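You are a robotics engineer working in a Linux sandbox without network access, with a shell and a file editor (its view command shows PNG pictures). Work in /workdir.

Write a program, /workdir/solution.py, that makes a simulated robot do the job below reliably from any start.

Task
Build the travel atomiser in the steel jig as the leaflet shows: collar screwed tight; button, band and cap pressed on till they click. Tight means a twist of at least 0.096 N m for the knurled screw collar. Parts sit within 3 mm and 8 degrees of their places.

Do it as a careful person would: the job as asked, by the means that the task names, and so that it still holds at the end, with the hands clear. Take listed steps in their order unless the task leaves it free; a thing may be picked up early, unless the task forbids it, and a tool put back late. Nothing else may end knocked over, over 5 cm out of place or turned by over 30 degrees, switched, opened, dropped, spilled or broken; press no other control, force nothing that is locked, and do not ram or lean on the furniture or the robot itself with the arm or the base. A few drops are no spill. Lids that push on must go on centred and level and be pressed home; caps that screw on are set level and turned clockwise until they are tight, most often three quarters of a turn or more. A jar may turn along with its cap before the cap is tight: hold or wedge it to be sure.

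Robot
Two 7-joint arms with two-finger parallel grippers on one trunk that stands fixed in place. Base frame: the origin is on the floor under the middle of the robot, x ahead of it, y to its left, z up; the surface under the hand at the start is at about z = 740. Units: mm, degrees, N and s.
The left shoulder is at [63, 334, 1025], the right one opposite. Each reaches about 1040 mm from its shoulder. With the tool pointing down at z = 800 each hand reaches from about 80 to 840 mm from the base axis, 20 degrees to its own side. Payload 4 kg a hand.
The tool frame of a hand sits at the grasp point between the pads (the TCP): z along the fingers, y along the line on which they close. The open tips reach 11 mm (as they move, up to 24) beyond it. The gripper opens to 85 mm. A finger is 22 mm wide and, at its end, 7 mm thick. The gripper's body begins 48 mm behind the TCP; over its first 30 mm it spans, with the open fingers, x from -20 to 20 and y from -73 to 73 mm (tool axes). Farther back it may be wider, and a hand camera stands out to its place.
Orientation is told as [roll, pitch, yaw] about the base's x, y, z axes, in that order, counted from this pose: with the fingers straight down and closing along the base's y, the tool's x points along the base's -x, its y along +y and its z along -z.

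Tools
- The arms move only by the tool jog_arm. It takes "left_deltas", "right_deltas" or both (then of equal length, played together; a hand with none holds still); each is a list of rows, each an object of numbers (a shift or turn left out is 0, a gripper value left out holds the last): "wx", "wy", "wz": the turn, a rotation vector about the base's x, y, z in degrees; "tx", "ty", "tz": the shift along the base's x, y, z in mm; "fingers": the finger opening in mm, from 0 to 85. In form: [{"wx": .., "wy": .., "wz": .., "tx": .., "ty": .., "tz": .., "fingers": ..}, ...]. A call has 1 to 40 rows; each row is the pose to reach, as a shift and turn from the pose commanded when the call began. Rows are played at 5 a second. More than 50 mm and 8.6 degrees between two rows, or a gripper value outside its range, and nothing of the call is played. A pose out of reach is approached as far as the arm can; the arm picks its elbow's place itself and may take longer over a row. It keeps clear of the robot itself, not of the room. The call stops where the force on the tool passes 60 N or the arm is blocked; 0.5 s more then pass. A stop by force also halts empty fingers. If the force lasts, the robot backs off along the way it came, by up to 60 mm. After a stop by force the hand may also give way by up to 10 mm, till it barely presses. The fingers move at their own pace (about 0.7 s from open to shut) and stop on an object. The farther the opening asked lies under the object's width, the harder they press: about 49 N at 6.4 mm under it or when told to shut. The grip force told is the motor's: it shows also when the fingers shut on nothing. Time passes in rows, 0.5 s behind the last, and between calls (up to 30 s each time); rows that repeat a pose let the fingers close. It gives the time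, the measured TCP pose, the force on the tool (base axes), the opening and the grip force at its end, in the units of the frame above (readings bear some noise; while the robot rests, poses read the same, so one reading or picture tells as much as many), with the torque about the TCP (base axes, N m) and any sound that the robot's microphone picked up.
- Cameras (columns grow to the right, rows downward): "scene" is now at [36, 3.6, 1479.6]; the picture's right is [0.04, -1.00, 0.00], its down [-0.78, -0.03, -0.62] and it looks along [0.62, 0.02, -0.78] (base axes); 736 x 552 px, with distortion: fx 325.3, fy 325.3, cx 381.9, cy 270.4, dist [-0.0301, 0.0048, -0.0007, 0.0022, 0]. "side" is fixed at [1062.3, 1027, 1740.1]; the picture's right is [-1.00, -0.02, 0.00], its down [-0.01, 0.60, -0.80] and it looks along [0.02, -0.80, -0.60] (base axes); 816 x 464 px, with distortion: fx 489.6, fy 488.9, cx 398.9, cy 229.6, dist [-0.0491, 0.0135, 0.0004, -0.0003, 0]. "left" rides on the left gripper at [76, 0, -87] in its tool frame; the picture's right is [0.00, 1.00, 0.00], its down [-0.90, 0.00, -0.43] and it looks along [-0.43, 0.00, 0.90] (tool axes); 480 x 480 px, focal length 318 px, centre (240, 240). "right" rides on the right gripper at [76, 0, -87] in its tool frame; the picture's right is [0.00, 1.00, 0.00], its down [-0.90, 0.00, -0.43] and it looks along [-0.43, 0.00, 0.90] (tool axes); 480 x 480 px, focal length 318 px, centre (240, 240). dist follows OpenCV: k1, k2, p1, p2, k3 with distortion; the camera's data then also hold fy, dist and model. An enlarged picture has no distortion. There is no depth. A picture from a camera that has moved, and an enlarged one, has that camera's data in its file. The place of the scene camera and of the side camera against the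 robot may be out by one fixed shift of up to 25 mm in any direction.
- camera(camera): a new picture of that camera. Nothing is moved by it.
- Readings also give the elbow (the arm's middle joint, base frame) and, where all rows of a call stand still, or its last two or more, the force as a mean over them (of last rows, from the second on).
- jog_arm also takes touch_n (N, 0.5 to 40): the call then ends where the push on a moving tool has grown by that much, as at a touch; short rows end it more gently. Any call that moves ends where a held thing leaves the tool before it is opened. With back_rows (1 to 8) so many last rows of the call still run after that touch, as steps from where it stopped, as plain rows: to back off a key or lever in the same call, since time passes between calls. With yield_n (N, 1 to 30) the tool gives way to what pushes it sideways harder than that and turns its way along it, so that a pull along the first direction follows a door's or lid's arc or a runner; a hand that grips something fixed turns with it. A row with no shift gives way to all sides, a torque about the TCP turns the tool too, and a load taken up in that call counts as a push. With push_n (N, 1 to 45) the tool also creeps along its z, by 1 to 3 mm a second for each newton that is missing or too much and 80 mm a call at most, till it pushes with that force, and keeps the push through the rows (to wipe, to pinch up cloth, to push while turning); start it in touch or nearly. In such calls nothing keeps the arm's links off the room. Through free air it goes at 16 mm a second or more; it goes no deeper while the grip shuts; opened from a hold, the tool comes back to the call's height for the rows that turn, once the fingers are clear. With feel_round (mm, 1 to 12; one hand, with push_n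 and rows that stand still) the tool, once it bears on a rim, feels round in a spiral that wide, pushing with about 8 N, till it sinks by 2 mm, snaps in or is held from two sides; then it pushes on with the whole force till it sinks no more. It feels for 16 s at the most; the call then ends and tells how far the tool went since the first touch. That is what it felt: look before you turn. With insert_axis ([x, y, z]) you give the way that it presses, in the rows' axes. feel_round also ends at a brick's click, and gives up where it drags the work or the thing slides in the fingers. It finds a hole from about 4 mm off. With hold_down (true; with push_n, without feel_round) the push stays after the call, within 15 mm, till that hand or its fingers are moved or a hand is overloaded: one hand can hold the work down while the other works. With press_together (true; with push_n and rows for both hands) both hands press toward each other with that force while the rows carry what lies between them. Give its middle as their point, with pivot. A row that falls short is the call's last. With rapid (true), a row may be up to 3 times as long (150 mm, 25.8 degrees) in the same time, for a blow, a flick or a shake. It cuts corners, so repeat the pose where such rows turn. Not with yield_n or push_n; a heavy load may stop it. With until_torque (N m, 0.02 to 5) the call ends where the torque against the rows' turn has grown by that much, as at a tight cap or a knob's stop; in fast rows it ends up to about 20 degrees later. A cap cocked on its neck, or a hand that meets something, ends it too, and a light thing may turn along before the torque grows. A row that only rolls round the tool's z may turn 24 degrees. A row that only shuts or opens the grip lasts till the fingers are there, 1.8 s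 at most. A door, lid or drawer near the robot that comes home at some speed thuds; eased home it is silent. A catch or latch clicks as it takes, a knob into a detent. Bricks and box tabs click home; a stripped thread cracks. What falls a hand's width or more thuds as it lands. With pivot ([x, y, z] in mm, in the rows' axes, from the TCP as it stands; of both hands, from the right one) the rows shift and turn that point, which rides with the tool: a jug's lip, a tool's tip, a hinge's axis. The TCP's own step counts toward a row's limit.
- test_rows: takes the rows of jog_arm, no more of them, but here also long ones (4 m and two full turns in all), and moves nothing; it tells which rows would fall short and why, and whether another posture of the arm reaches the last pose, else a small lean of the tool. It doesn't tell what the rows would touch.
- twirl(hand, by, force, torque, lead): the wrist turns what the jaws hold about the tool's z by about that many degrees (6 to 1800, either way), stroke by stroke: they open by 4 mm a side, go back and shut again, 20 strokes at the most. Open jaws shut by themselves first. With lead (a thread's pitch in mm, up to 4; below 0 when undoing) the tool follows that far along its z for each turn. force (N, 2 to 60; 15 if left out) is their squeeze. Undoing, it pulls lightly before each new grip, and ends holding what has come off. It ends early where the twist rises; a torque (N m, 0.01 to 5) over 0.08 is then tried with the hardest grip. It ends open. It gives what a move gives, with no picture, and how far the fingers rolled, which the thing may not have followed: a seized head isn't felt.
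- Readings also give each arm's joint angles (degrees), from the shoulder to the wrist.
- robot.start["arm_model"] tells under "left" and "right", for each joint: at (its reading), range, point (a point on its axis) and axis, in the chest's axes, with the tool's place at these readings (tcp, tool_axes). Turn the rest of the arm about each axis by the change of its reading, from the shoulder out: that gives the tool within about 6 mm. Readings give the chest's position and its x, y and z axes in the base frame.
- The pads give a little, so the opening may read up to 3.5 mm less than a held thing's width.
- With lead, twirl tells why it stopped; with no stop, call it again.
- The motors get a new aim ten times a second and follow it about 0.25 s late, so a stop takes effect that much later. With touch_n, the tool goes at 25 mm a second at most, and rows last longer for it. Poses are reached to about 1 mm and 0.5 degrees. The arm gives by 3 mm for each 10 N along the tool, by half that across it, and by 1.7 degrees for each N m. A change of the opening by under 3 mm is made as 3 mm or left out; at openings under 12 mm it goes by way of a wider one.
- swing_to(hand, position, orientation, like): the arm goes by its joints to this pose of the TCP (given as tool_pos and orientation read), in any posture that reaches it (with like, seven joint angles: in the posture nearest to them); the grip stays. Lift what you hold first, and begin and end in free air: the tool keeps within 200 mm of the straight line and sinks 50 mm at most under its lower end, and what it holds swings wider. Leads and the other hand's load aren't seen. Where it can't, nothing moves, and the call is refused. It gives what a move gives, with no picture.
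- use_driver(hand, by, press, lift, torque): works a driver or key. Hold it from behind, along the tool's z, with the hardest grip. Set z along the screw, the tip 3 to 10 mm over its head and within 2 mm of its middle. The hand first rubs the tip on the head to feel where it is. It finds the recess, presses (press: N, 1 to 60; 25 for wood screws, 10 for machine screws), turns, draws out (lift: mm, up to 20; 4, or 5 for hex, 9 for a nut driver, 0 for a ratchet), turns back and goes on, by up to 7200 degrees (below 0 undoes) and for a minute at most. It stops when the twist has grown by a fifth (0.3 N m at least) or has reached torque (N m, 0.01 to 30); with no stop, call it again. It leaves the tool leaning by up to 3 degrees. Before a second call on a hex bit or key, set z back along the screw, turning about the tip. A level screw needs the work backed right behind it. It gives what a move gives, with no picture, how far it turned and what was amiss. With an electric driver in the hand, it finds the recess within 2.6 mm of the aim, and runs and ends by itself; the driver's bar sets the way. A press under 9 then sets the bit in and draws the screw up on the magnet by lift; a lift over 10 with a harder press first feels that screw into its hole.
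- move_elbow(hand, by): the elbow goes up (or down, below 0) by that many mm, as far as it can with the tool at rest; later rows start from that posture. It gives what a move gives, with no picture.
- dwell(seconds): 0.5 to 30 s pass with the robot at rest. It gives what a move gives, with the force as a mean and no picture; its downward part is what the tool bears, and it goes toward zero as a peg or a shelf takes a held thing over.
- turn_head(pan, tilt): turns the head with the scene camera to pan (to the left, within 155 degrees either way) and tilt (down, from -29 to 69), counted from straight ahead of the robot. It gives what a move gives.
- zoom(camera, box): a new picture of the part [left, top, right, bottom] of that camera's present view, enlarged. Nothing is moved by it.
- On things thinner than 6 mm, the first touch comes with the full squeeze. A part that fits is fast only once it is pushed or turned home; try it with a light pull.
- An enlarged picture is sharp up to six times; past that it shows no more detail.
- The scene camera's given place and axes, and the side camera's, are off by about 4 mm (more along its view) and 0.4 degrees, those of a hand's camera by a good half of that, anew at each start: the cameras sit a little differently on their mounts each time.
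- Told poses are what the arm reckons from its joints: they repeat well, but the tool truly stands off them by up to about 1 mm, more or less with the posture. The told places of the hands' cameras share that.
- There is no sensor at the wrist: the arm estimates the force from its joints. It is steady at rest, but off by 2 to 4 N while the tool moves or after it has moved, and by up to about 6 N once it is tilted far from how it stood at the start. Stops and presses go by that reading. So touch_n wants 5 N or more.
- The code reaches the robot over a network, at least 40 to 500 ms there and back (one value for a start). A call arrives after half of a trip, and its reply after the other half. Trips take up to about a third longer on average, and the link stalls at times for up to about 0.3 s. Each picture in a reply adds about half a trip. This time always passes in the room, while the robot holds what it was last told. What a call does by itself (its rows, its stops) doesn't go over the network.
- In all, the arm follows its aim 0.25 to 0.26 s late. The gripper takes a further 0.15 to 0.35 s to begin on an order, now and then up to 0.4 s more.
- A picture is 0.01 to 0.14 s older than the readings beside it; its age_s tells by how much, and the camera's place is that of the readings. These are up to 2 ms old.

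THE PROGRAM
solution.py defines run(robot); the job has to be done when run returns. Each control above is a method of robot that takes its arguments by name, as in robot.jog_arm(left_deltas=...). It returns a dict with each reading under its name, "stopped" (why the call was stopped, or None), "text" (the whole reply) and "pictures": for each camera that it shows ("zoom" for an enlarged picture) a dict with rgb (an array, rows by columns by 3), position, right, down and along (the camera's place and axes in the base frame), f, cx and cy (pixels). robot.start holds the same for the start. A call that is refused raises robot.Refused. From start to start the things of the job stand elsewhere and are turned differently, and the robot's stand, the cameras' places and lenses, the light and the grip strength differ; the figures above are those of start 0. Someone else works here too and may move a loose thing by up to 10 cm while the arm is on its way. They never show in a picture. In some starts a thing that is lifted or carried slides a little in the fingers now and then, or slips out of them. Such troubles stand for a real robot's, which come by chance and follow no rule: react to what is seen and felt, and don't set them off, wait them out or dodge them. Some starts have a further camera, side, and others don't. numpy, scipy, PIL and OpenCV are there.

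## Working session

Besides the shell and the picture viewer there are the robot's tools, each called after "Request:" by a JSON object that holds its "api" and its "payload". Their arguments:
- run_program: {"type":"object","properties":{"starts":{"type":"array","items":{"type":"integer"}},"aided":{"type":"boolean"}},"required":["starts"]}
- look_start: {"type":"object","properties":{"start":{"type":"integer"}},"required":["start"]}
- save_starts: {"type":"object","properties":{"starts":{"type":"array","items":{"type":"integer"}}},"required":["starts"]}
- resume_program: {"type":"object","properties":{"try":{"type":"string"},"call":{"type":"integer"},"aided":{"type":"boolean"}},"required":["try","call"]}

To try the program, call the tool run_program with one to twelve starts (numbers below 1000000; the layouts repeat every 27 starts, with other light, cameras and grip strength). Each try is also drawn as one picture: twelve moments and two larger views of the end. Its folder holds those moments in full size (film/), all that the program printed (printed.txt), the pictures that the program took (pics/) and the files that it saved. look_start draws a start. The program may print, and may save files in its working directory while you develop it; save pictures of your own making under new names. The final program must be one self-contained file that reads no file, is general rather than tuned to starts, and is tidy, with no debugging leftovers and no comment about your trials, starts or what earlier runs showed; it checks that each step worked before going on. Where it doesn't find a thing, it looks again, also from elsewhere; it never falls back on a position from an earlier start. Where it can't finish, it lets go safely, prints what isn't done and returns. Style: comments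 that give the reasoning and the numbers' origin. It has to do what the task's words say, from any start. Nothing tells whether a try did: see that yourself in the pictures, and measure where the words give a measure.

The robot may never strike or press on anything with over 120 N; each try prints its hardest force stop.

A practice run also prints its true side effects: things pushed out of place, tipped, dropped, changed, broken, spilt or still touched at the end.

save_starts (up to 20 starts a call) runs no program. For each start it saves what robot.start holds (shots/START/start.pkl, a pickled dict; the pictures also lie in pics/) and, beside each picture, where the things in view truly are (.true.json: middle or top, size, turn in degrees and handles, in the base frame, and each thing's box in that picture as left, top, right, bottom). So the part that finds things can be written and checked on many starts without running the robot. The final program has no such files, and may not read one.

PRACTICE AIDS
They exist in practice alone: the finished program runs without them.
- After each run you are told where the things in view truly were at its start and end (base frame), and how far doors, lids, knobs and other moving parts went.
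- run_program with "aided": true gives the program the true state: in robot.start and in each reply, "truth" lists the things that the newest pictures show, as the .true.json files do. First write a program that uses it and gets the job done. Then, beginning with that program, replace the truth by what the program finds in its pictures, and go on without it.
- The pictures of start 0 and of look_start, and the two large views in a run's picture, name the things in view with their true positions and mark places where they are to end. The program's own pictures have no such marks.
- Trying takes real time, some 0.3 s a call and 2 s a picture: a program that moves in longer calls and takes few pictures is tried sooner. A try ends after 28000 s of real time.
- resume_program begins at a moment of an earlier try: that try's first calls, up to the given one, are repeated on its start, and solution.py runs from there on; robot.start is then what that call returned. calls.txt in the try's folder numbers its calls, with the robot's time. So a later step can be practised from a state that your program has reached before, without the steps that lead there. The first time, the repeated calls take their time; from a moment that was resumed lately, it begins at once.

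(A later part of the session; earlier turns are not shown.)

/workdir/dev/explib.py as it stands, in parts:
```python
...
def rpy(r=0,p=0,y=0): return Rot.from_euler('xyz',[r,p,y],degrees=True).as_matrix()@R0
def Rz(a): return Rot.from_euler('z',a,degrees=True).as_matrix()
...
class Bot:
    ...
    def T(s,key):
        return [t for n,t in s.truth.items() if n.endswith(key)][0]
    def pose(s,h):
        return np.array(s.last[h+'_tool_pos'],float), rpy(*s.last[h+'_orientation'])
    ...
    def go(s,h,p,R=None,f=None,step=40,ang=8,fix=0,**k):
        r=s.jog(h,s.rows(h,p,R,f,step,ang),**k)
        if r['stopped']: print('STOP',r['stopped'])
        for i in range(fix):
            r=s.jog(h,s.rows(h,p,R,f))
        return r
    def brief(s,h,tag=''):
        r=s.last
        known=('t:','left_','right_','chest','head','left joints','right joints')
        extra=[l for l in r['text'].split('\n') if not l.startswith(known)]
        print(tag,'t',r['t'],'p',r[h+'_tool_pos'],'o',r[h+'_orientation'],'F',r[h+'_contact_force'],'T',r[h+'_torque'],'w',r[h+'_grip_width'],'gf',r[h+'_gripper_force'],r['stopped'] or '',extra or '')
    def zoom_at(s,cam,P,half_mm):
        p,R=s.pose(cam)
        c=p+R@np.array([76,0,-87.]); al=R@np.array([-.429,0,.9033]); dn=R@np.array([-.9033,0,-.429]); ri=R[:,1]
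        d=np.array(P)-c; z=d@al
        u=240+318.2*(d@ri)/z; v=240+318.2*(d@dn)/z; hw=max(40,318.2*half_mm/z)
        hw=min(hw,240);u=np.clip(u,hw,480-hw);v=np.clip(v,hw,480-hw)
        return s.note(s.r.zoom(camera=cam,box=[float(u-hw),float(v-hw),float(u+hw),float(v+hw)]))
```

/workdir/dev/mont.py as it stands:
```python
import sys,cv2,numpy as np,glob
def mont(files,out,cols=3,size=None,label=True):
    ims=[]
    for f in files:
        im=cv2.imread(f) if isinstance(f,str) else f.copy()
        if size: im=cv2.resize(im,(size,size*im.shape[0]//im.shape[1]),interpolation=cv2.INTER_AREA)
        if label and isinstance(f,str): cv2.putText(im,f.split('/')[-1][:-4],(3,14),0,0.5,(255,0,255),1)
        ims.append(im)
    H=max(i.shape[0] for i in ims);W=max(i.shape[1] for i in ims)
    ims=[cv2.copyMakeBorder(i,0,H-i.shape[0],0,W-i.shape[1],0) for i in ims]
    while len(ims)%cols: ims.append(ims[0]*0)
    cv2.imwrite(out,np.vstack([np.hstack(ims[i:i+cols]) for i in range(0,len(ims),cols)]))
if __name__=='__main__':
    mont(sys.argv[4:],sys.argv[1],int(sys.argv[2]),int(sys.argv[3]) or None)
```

View /workdir/tmp/a.png

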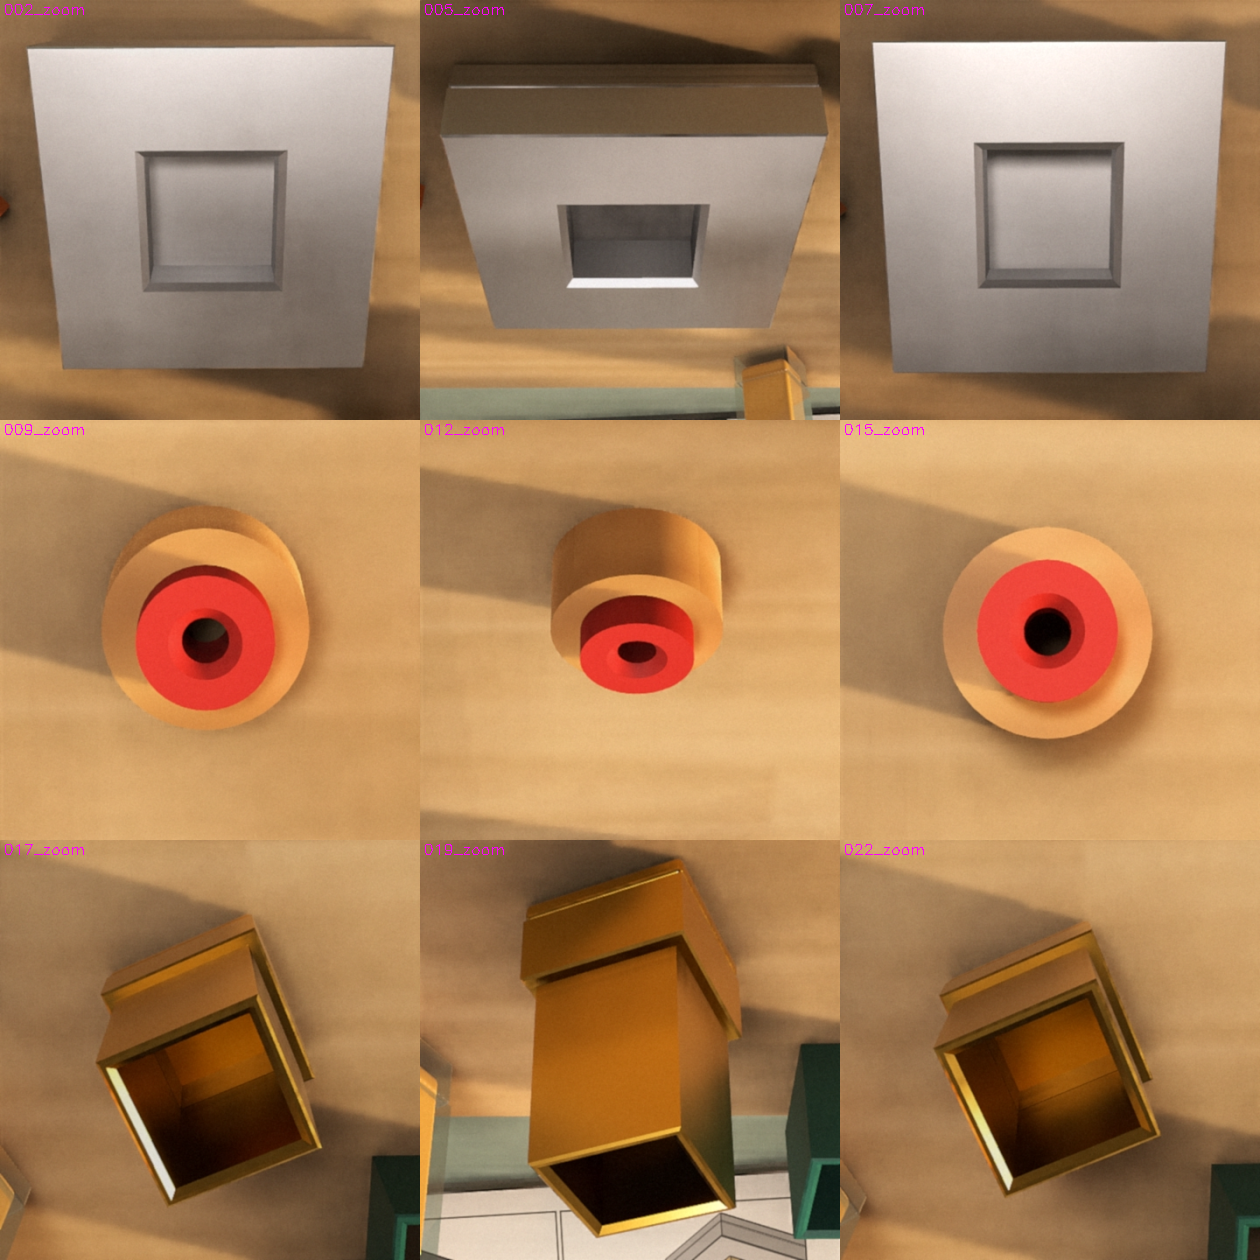

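View /workdir/tmp/b.png

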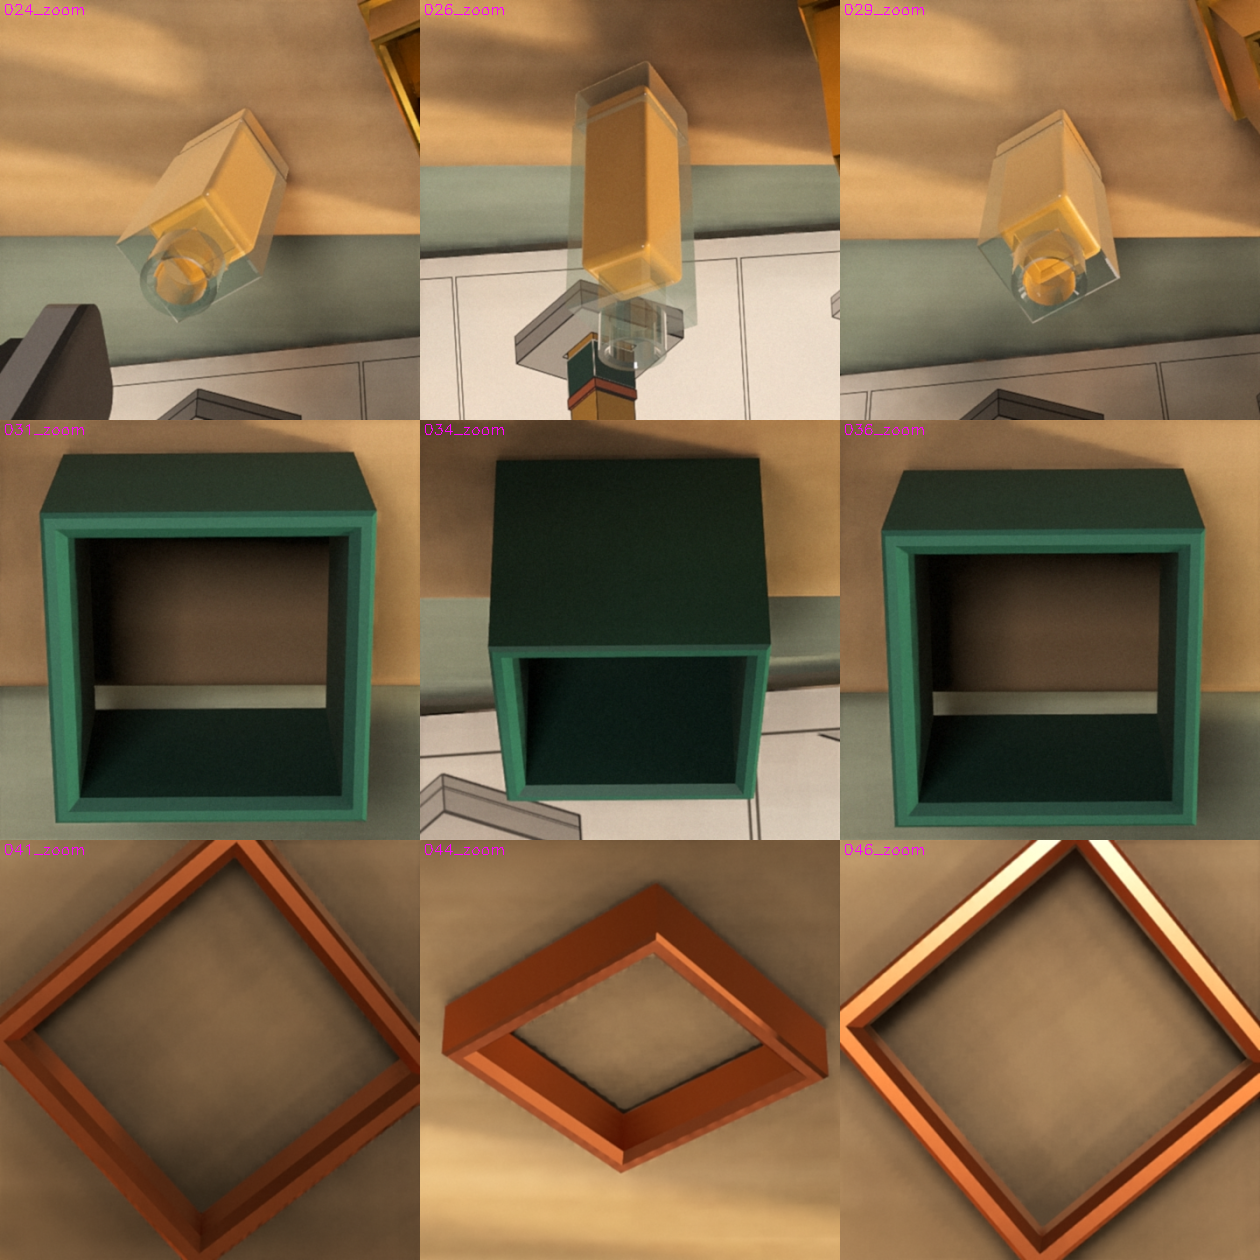

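View /workdir/tmp/c.png

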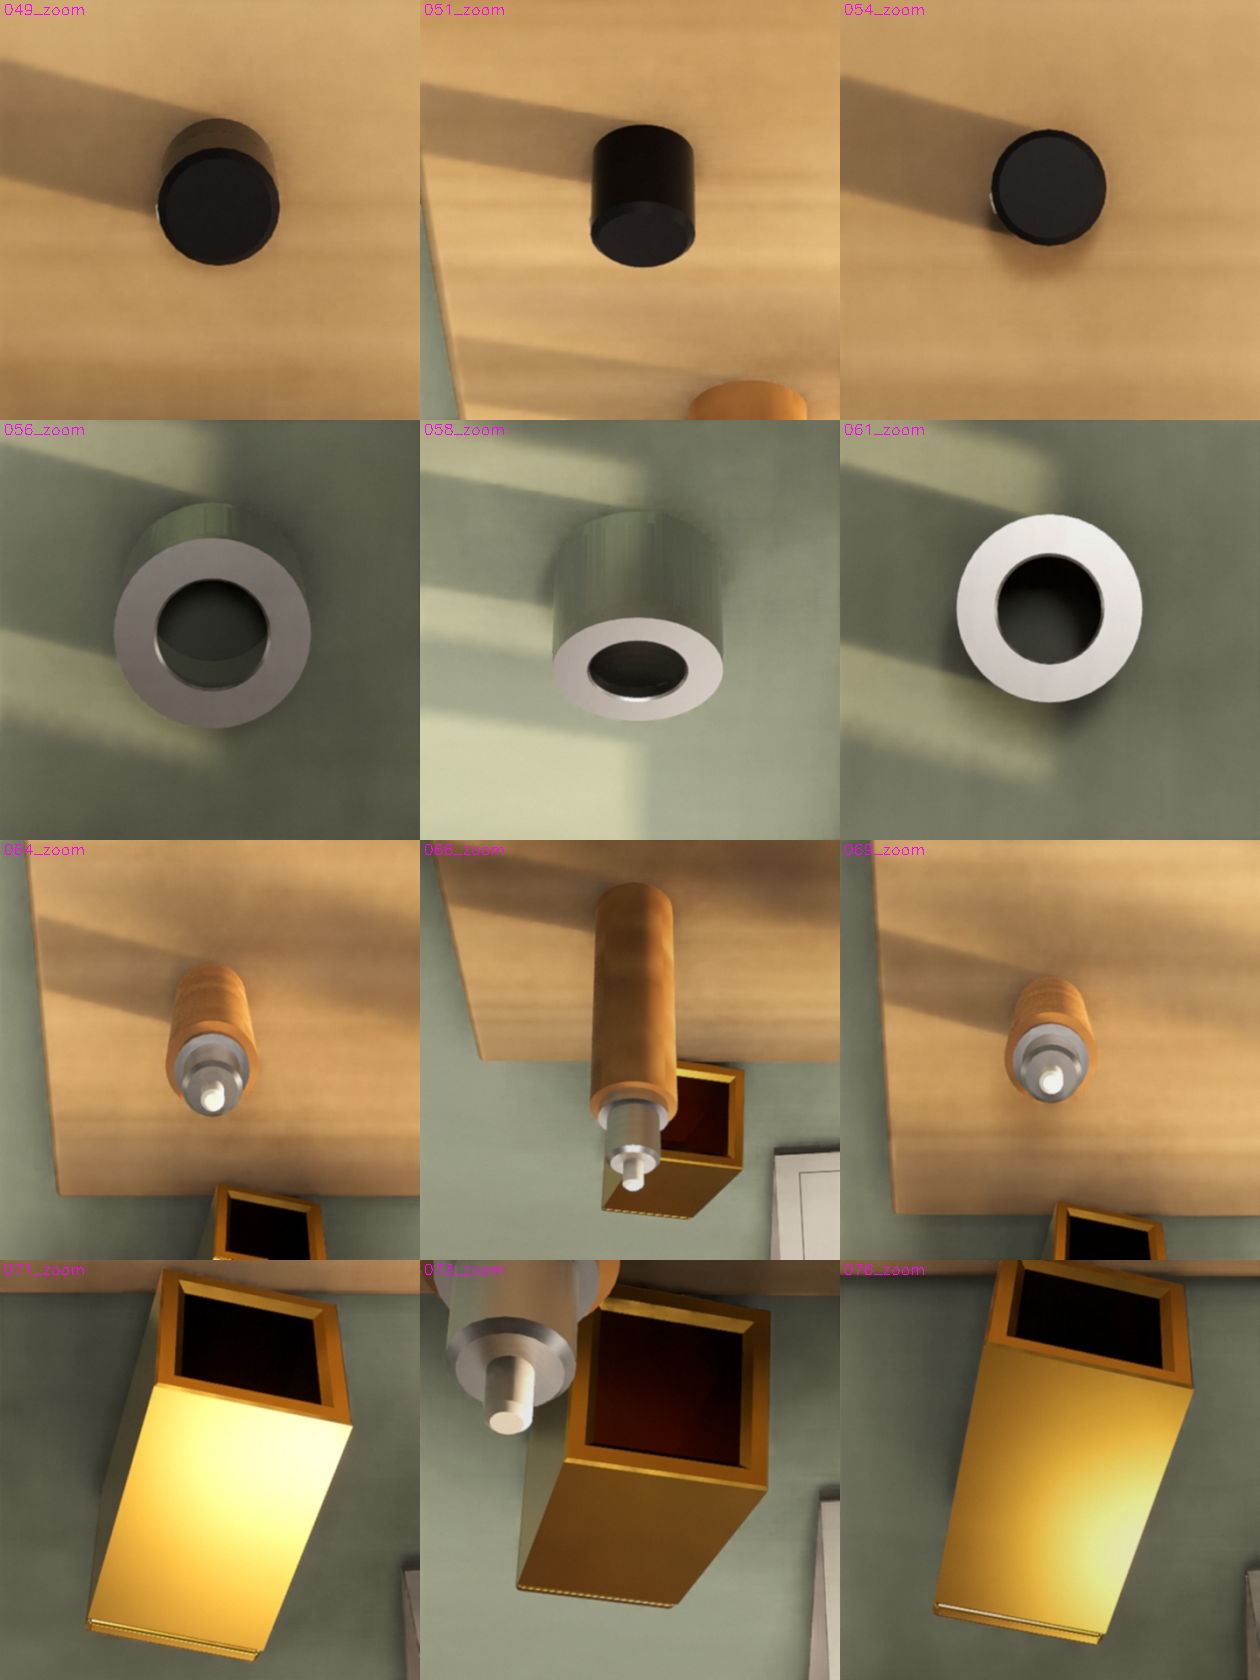

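```bash
cd /workdir; ls -la --time-style=full-iso runs/005_start8 runs/004_start8 solution.py; cat runs/005_start8/pics/002_zoom.json; echo; python3 -c "
import pickle
for s in range(0,30,3):
    st=pickle.load(open(f'shots/{s}/start.pkl','rb'))
    print(s,[(c,p['f'],p['cx'],p['rgb'].shape) for c,p in st['pictures'].items()], st['pictures']['left']['position']-st['left_tool_pos'],st['pictures']['right']['position']-st['right_tool_pos'], st['chest position'])
"; python3 -c "import numba" ; python3 -c "import torch"; which gcc g++; pip list 2>/dev/null
```

```text
-rw-r--r-- 1 agent agent 3493 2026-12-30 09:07:38.601340720 +0000 solution.py

runs/004_start8:
total 848
drwxr-xr-x 4 agent agent   4096 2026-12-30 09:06:22.660792285 +0000 .
drwxr-xr-x 5 agent agent   4096 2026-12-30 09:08:01.048796989 +0000 ..
-rw-r--r-- 1 agent agent    141 1970-01-01 00:00:00.000000000 +0000 calls.txt
drwxr-xr-x 2 agent agent   4096 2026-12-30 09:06:22.652792285 +0000 film
-rw-r--r-- 1 agent agent 834934 1970-01-01 00:00:00.000000000 +0000 film.png
drwxr-xr-x 2 agent agent   4096 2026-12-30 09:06:17.488850203 +0000 pics
-rw-r--r-- 1 agent agent   4466 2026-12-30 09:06:17.891818523 +0000 printed.txt
-rw-r--r-- 1 agent agent   1009 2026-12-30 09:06:11.253405691 +0000 solution.py

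runs/005_start8:
total 1408
drwxr-xr-x 4 agent agent    4096 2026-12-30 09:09:26.620801080 +0000 .
drwxr-xr-x 5 agent agent    4096 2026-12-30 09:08:01.048796989 +0000 ..
-rw-r--r-- 1 agent agent    1029 1970-01-01 00:00:00.000000000 +0000 calls.txt
drwxr-xr-x 2 agent agent    4096 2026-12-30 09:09:26.612801079 +0000 film
-rw-r--r-- 1 agent agent 1407793 1970-01-01 00:00:00.000000000 +0000 film.png
drwxr-xr-x 2 agent agent    4096 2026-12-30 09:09:17.704100714 +0000 pics
-rw-r--r-- 1 agent agent    5048 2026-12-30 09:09:16.975548139 +0000 printed.txt
-rw-r--r-- 1 agent agent    3493 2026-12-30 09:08:01.055906700 +0000 solution.py
{"position": [560.3, 11.3, 949.3], "right": [0.0025, 1.0, 0.0039], "down": [0.9023, -0.0039, 0.4309], "along": [0.4309, 0.0024, -0.9023], "f": 784.4, "cx": 246.3, "cy": 363.1, "age_s": 0.017}
0 [('scene', 325.3, 381.9, (552, 736, 3)), ('right', 318.2, 240.0, (480, 480, 3)), ('left', 318.2, 240.0, (480, 480, 3)), ('side', 489.6, 398.9, (464, 816, 3))] [-75.5   0.7  87.1] [-75.4   0.3  86.5] [0.1, -0.0, 1024.8]
3 [('scene', 310.2, 381.9, (552, 736, 3)), ('right', 318.2, 240.0, (480, 480, 3)), ('left', 318.2, 240.0, (480, 480, 3)), ('side', 452.3, 398.9, (464, 816, 3))] [-76.3   0.2  86.9] [-75.6   0.2  86.4] [-0.1, -0.1, 1025.0]
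6 [('scene', 368.0, 381.9, (552, 736, 3)), ('right', 318.2, 240.0, (480, 480, 3)), ('left', 318.2, 240.0, (480, 480, 3)), ('side', 451.2, 398.9, (464, 816, 3))] [-74.8  -0.6  86.9] [-75.9  -0.3  86.2] [0.1, -0.0, 1024.8]
9 [('scene', 341.5, 381.9, (552, 736, 3)), ('right', 318.2, 240.0, (480, 480, 3)), ('left', 318.2, 240.0, (480, 480, 3)), ('side', 426.0, 398.9, (464, 816, 3))] [-75.2   0.3  87.1] [-75.6  -0.6  86.5] [0.1, -0.0, 1024.7]
12 [('scene', 338.0, 381.9, (552, 736, 3)), ('right', 318.2, 240.0, (480, 480, 3)), ('left', 318.2, 240.0, (480, 480, 3)), ('side', 411.8, 398.9, (464, 816, 3))] [-76.4  -0.1  86.7] [-75.9   0.4  86.5] [0.0, -0.0, 1024.8]
15 [('scene', 345.3, 381.9, (552, 736, 3)), ('right', 318.2, 240.0, (480, 480, 3)), ('left', 318.2, 240.0, (480, 480, 3)), ('side', 425.3, 398.9, (464, 816, 3))] [-75.5   0.1  86.8] [-75.3   0.   86.7] [0.1, -0.0, 1024.8]
18 [('scene', 325.4, 381.9, (552, 736, 3)), ('right', 318.2, 240.0, (480, 480, 3)), ('left', 318.2, 240.0, (480, 480, 3)), ('side', 590.0, 398.9, (464, 816, 3))] [-75.5  -0.3  87. ] [-75.8  -0.1  86.5] [-0.1, 0.0, 1024.8]
21 [('scene', 327.9, 381.9, (552, 736, 3)), ('right', 318.2, 240.0, (480, 480, 3)), ('left', 318.2, 240.0, (480, 480, 3)), ('side', 401.1, 398.9, (464, 816, 3))] [-75.4   0.5  87.1] [-75.3   0.3  86.7] [0.1, 0.1, 1024.9]
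24 [('scene', 363.2, 381.9, (552, 736, 3)), ('right', 318.2, 240.0, (480, 480, 3)), ('left', 318.2, 240.0, (480, 480, 3)), ('side', 425.3, 398.9, (464, 816, 3))] [-75.6   0.5  86.8] [-75.6   0.5  86.4] [-0.1, -0.1, 1024.9]
27 [('scene', 397.5, 381.9, (552, 736, 3)), ('right', 318.2, 240.0, (480, 480, 3)), ('left', 318.2, 240.0, (480, 480, 3)), ('side', 428.9, 398.9, (464, 816, 3))] [-76.5  -0.1  87. ] [-76.    0.1  86.4] [-0.1, -0.1, 1024.8]Traceback (most recent call last):
  File "<string>", line 1, in <module>
    import numba
ModuleNotFoundError: No module named 'numba'
Traceback (most recent call last):
  File "<string>", line 1, in <module>
    import torch
ModuleNotFoundError: No module named 'torch'
which: no gcc in (/usr/local/sbin:/usr/local/bin:/usr/sbin:/usr/bin:/sbin:/bin)
which: no g++ in (/usr/local/sbin:/usr/local/bin:/usr/sbin:/usr/bin:/sbin:/bin)
```

```bash
cd /workdir; cat > dev/rect.py <<'EOF'
import json,cv2,numpy as np
def load(f):
    j=json.load(open(f[:-4]+'.json')); j={k:(np.array(v) if isinstance(v,list) else v) for k,v in j.items()}
    j['rgb']=cv2.imread(f)[:,:,::-1].copy(); return j
def proj(j,P):
    d=P-j['position']; z=d@j['along']
    return np.stack([j['cx']-.5+j['f']*(d@j['right'])/z, j['cy']-.5+j['f']*(d@j['down'])/z],-1)
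def rect(j,O,U,V,ur,vr,s=12,grid=5):
    u=np.arange(ur[0],ur[1],1/s); v=np.arange(vr[1],vr[0],-1/s)
    P=O+u[None,:,None]*np.array(U)+v[:,None,None]*np.array(V)
    uv=proj(j,P).astype(np.float32)
    im=cv2.remap(j['rgb'],uv[...,0],uv[...,1],cv2.INTER_CUBIC)[:,:,::-1].copy()
    for a in range(int(np.ceil(ur[0])),int(ur[1])+1):
        x=int((a-ur[0])*s); cv2.line(im,(x,0),(x,10 if a%grid==0 else 4),(255,255,0),1)
        if a%grid==0: cv2.putText(im,str(a),(x-8,22),0,.4,(255,255,0),1)
    for a in range(int(np.ceil(vr[0])),int(vr[1])+1):
        y=int((vr[1]-a)*s); cv2.line(im,(0,y),(10 if a%grid==0 else 4,y),(255,255,0),1)
        if a%grid==0: cv2.putText(im,str(a),(12,y+4),0,.4,(255,255,0),1)
    return im
EOF
cat dev/explib.py > solution.py; cat >> solution.py <<'EOF'
def look(b,h,c,top,half,tilt,yaw,dist):
    R=Rz(yaw)@rpy(0,tilt,0)
    al=R@np.array([-.429,0,.9033]); dn=R@np.array([-.9033,0,-.429])
    while True:
        p=c-dist*(al-0.05*dn)-R@np.array([76,0,-87.])
        if p[2]>top: break
        dist+=5
    b.go(h,p,R); b.go(h,p,R)
    b.brief(h,'%d %d'%(tilt,yaw))
    r=b.zoom_at(h,c,half); j=r['pictures']['zoom']
    p,R=b.pose(h); print('   cam in tool',((j['position']-p)@R).round(2),(j['along']@R).round(4))
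def run(robot):
    b=Bot(robot)
    for h in ('left','right'):
        home=b.pose(h); s=1 if h=='left' else -1
        c=np.array(b.T('jig')['centre'])+[0,0,10]
        b.go(h,[600,s*60,950])
        for tilt,yaw,dist in ((0,0,200),(0,0,300),(0,-45*s,200),(0,-90*s,200),(0,40*s,200),(-30,0,220),(-30,-60*s,220)):
            look(b,h,c,860,60,tilt,yaw,dist)
        b.go(h,[600,s*60,950],rpy())
        b.go(h,[500,s*200,900],rpy())
        b.r.camera(camera=h)
        for f in (60,40,20,0):
            b.go(h,[500,s*200,900],rpy(),f=f); b.go(h,[500,s*200,900],rpy(),f=f); b.brief(h,'f%d'%f)
            b.r.zoom(camera=h,box=[100,180,380,460])
        b.go(h,[450,s*330,1000],rpy(),f=85)
    # look at one gripper with the other hand's camera
    b.go('left',[520,120,960],rpy())
    b.go('right',[520,-110,1000],Rz(90)@rpy(0,-60,0)); b.brief('right'); b.brief('left')
    b.r.camera(camera='right')
    b.go('left',[520,120,960],Rz(-90)@rpy()); b.brief('left')
    b.r.camera(camera='right')
    for f in (60,40,20,0):
        b.go('left',[520,120,960],f=f); b.go('left',[520,120,960],f=f); b.brief('left')
        b.r.camera(camera='right')
EOF
```

```text
(no output)
```

Request:
{"api": "run_program", "payload": {"starts": [8], "aided": true}}

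```text
start 8: the program ran to its end; ended at 109 s after 93 calls; force stops 0; side effects: none; picture: runs/006_start8/film.png
truly, at the start (base frame, mm): square atomiser case middle [689.0, 126.0, 783.0], turned 113.0 degrees; square refill vial middle [728.0, 67.0, 792.0], turned 31.0 degrees; neck seal middle [585.0, 110.0, 764.0], turned -90.0 degrees; atomiser pump middle [690.0, -160.0, 795.0], turned -90.0 degrees; leather case sleeve middle [742.0, 183.0, 768.0], turned -90.0 degrees; knurled screw collar middle [633.0, -248.0, 749.0], turned -144.0 degrees; spray button middle [624.0, -178.0, 759.0], turned 15.0 degrees; copper trim band middle [614.0, -77.0, 756.0], turned 40.0 degrees; tall atomiser cap middle [786.0, -148.0, 763.0], turned -12.0 degrees; steel atomiser jig middle [615.0, 10.0, 764.0], turned -90.0 degrees; atomiser parts board middle [645.0, 10.0, 777.0], turned -90.0 degrees
truly, at the end (base frame, mm): square atomiser case middle [689.0, 126.0, 783.0], turned 113.0 degrees; square refill vial middle [728.0, 67.0, 792.0], turned 31.0 degrees; neck seal middle [585.0, 110.0, 764.0], turned -90.0 degrees; atomiser pump middle [690.0, -160.0, 795.0], turned -90.0 degrees; leather case sleeve middle [742.0, 183.0, 768.0], turned -90.0 degrees; knurled screw collar middle [633.0, -248.0, 749.0], turned -144.0 degrees; spray button middle [624.0, -178.0, 759.0], turned 15.0 degrees; copper trim band middle [614.0, -77.0, 756.0], turned 40.0 degrees; tall atomiser cap middle [786.0, -148.0, 763.0], turned -12.0 degrees; steel atomiser jig middle [615.0, 10.0, 764.0], turned -90.0 degrees; atomiser parts board middle [645.0, 10.0, 777.0], turned -90.0 degrees; atomiser leaflet middle [894.0, 114.0, 873.0], turned -84.0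 degrees
] T [0.12, 0.04, 0.09] w 85.3 gf 0.0  ['right hand out of reach, approached as far as the arm can: row 1 (row 1: joint 7 at its end (1 is at the shoulder); short by 0.0 mm and 6.0 degrees)']
   cam in tool [ 75.57   0.15 -86.93] [-0.432   0.      0.9019]
0 -40 t 62.4 p [614.0, 10.3, 872.5] o [0.3, 0.1, -39.8] F [-0.7, -0.6, -1.0] T [0.09, -0.12, 0.19] w 85.3 gf 0.0  
   cam in tool [ 75.65   0.15 -86.27] [-0.4294 -0.0014  0.9032]
-30 0 t 65.8 p [550.2, 10.6, 870.6] o [-0.1, -30.0, 0.0] F [-1.3, -0.5, -0.5] T [-0.01, -0.23, 0.02] w 85.3 gf 0.1  
   cam in tool [ 75.93   0.15 -86.68] [-0.4314 -0.0014  0.9022]
-30 60 t 69.5 p [581.8, -45.9, 870.9] o [-0.3, -29.6, 60.1] F [-1.7, -1.7, -0.2] T [0.23, -0.39, -0.04] w 85.3 gf 0.1  
   cam in tool [ 75.87  -0.34 -86.57] [-4.320e-01 -8.000e-04  9.019e-01]
f60 t 77.0 p [500.2, -199.7, 900.0] o [0.0, 0.0, 0.4] F [-1.4, 1.2, -1.2] T [-0.26, -0.11, 0.22] w 60.3 gf 0.1  
f40 t 79.8 p [500.1, -199.6, 899.7] o [0.0, 0.0, -0.2] F [0.1, -0.5, -0.5] T [0.07, -0.05, 0.06] w 40.5 gf 0.1  
f20 t 82.5 p [500.1, -200.8, 900.7] o [0.0, 0.0, 0.4] F [0.1, -0.3, -0.4] T [0.0, 0.1, 0.2] w 20.4 gf 0.1  
f0 t 85.2 p [500.9, -200.6, 899.9] o [0.0, -0.3, 0.0] F [-0.9, -1.8, -0.4] T [0.25, -0.1, 0.24] w 0.0 gf 32.0  
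 t 93.7 p [508.1, -147.4, 1000.3] o [11.0, -50.8, 66.8] F [-1.9, -2.7, 2.4] T [0.01, -0.42, -0.14] w 85.3 gf 0.1  ['right hand out of reach, approached as far as the arm can: row 12 (row 12: joint 6, 7 at its end (1 is at the shoulder); short by 6.0 mm and 3.0 degrees)']
 t 93.7 p [519.0, 121.0, 960.6] o [-0.1, 0.0, 0.2] F [1.5, 2.6, 1.0] T [-0.34, 0.3, -0.01] w 84.8 gf 0.1  ['right hand out of reach, approached as far as the arm can: row 12 (row 12: joint 6, 7 at its end (1 is at the shoulder); short by 6.0 mm and 3.0 degrees)']
 t 97.1 p [518.1, 119.7, 959.5] o [0.1, -0.2, -74.5] F [1.6, 2.0, 2.3] T [-0.41, 0.32, 0.04] w 84.8 gf 0.1  ['left hand out of reach, approached as far as the arm can: row 11 (row 11: joint 6, 7 at its end (1 is at the shoulder); short by 2.0 mm and 8.0 degrees)']
 t 100.6 p [520.1, 119.8, 959.9] o [0.1, -0.2, -73.9] F [-0.6, 2.8, 1.2] T [-0.55, 0.01, 0.04] w 60.1 gf 0.0  
 t 103.2 p [520.1, 119.8, 959.9] o [0.1, -0.2, -73.9] F [-0.3, 2.6, 1.4] T [-0.53, 0.04, 0.02] w 40.0 gf 0.1  
 t 106.0 p [519.9, 121.0, 959.9] o [0.1, -0.2, -73.9] F [-0.2, 2.5, 2.5] T [-0.46, 0.05, -0.05] w 20.0 gf 0.0  
 t 108.7 p [519.9, 119.7, 961.0] o [0.1, -0.2, -73.9] F [0.3, 4.1, 2.9] T [-0.63, 0.06, -0.09] w 0.0 gf 34.2
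```

```bash
cd /workdir; cut -c1-260 runs/006_start8/printed.txt | head -26; ls runs/006_start8/pics/*.png | xargs -n1 basename | tr '\n' ' '; P=runs/006_start8/pics; python3 dev/mont.py tmp/a.png 3 480 $(ls $P/*_left.png | tail -1) $(ls $P/*zoom.png | sed -n '8p;11p') $(ls $P/*_right.png | tail -6 | sed -n '1p;2p;6p')
```

```text
0 0 t 4.9 p [614.9, 9.9, 871.5] o [0.3, 0.3, 0.0] F [2.2, 1.5, 1.6] T [-0.36, 0.42, -0.09] w 85.3 gf 0.2  
   cam in tool [ 75.96   0.35 -86.8 ] [-4.310e-01  5.000e-04  9.024e-01]
0 0 t 8.4 p [575.9, 10.5, 964.3] o [-0.2, 0.0, 0.0] F [0.0, 2.7, 2.0] T [-0.62, 0.06, -0.03] w 85.3 gf 0.0  
   cam in tool [ 75.7   0.1 -86.9] [-0.4312  0.0016  0.9022]
0 -45 t 11.7 p [614.5, 10.9, 872.0] o [0.0, -0.1, -44.9] F [0.2, 1.4, 0.5] T [-0.26, 0.11, 0.01] w 85.3 gf 0.1  
   cam in tool [ 76.29   0.2  -86.83] [-4.296e-01  8.000e-04  9.031e-01]
0 -90 t 14.8 p [614.4, 10.2, 871.8] o [0.2, -0.1, -57.7] F [0.2, 1.7, 1.6] T [-0.34, 0.08, -0.08] w 85.3 gf 0.0  ['left hand out of reach, approached as far as the arm can: row 1 (row 1: joint 7 at its end (1 is at the shoulder); short by 0.0 mm and 6.0 degree
   cam in tool [ 7.641e+01  8.000e-02 -8.693e+01] [-0.429   0.001   0.9034]
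0 40 t 19.4 p [613.5, 9.5, 871.5] o [-0.3, -0.1, 39.7] F [0.7, 0.9, 0.3] T [-0.14, 0.06, 0.0] w 85.3 gf 0.1  
   cam in tool [ 75.42   0.42 -87.14] [-4.303e-01  3.000e-04  9.027e-01]
-30 0 t 22.9 p [550.1, 9.6, 869.4] o [0.0, -29.8, 0.2] F [0.5, 1.2, 2.0] T [-0.2, 0.21, -0.3] w 85.3 gf 0.1  
   cam in tool [ 7.597e+01  8.000e-02 -8.707e+01] [-4.309e-01  1.000e-04  9.024e-01]
-30 -60 t 26.6 p [582.4, 67.5, 870.1] o [-0.3, -30.0, -59.7] F [1.0, 2.6, 2.7] T [-0.27, 0.22, -0.2] w 85.3 gf 0.0  
   cam in tool [ 76.38   0.25 -86.94] [-0.4298 -0.0017  0.9029]
f60 t 33.9 p [499.9, 200.4, 899.9] o [0.2, -0.1, -0.1] F [1.0, 1.8, 0.6] T [-0.37, 0.19, -0.15] w 60.3 gf 0.1  
f40 t 36.7 p [500.4, 199.4, 900.3] o [-0.3, -0.1, 0.5] F [-0.9, 1.5, 1.8] T [-0.34, -0.03, -0.13] w 40.5 gf 0.0  
f20 t 39.4 p [500.6, 199.7, 899.9] o [-0.3, 0.0, -0.1] F [-0.7, 3.9, 1.7] T [-0.65, -0.01, 0.0] w 20.4 gf 0.0  
f0 t 42.1 p [499.4, 199.3, 899.9] o [0.2, -0.1, -0.1] F [1.7, 2.3, 1.6] T [-0.43, 0.34, 0.03] w 0.0 gf 31.3  
0 0 t 48.4 p [613.1, 9.7, 873.2] o [0.1, -0.1, -0.1] F [-2.3, -0.7, -1.4] T [0.03, -0.38, 0.02] w 85.3 gf 0.1  
   cam in tool [ 75.75   0.12 -86.73] [-0.4311  0.0013  0.9023]
0 0 t 51.0 p [576.7, 9.6, 964.2] o [-0.3, 0.2, -0.1] F [-2.4, -0.3, 0.4] T [-0.06, -0.27, 0.03] w 85.3 gf 0.1  
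   cam in tool [ 75.51   0.51 -86.84] [-0.4307  0.0012  0.9024]
0 45 t 54.3 p [614.8, 9.5, 871.9] o [0.2, -0.1, 44.8] F [-0.7, 0.2, 1.5] T [0.0, -0.06, 0.21] w 85.3 gf 0.0  
   cam in tool [ 75.37   0.32 -86.63] [-4.310e-01  1.000e-04  9.024e-01]
0 90 t 57.7 p [614.9, 9.2, 871.8] o [0.0, -0.1, 56.7] F [0.3, -1.4, 0.5] T [0.12, 0.04, 0.09] w 85.3 gf 0.0  ['right hand out of reach, approached as far as the arm can: row 1 (row 1: joint 7 at its end (1 is at the shoulder); short by 0.0 mm and 6.0 degrees)'
   cam in tool [ 75.57   0.15 -86.93] [-0.432   0.      0.9019]
000_left.png 000_right.png 000_scene.png 000_side.png 004_zoom.png 008_zoom.png 012_zoom.png 015_zoom.png 019_zoom.png 022_zoom.png 026_zoom.png 030_left.png 033_zoom.png 037_zoom.png 040_zoom.png 044_zoom.png 050_zoom.png 053_zoom.png 057_zoom.png 060_zoom.png 064_zoom.png 067_zoom.png 071_zoom.png 075_right.png 078_zoom.png 082_zoom.png 085_zoom.png 089_zoom.png 094_right.png 096_right.png 100_right.png 103_right.png 107_right.png 110_right.png 
```

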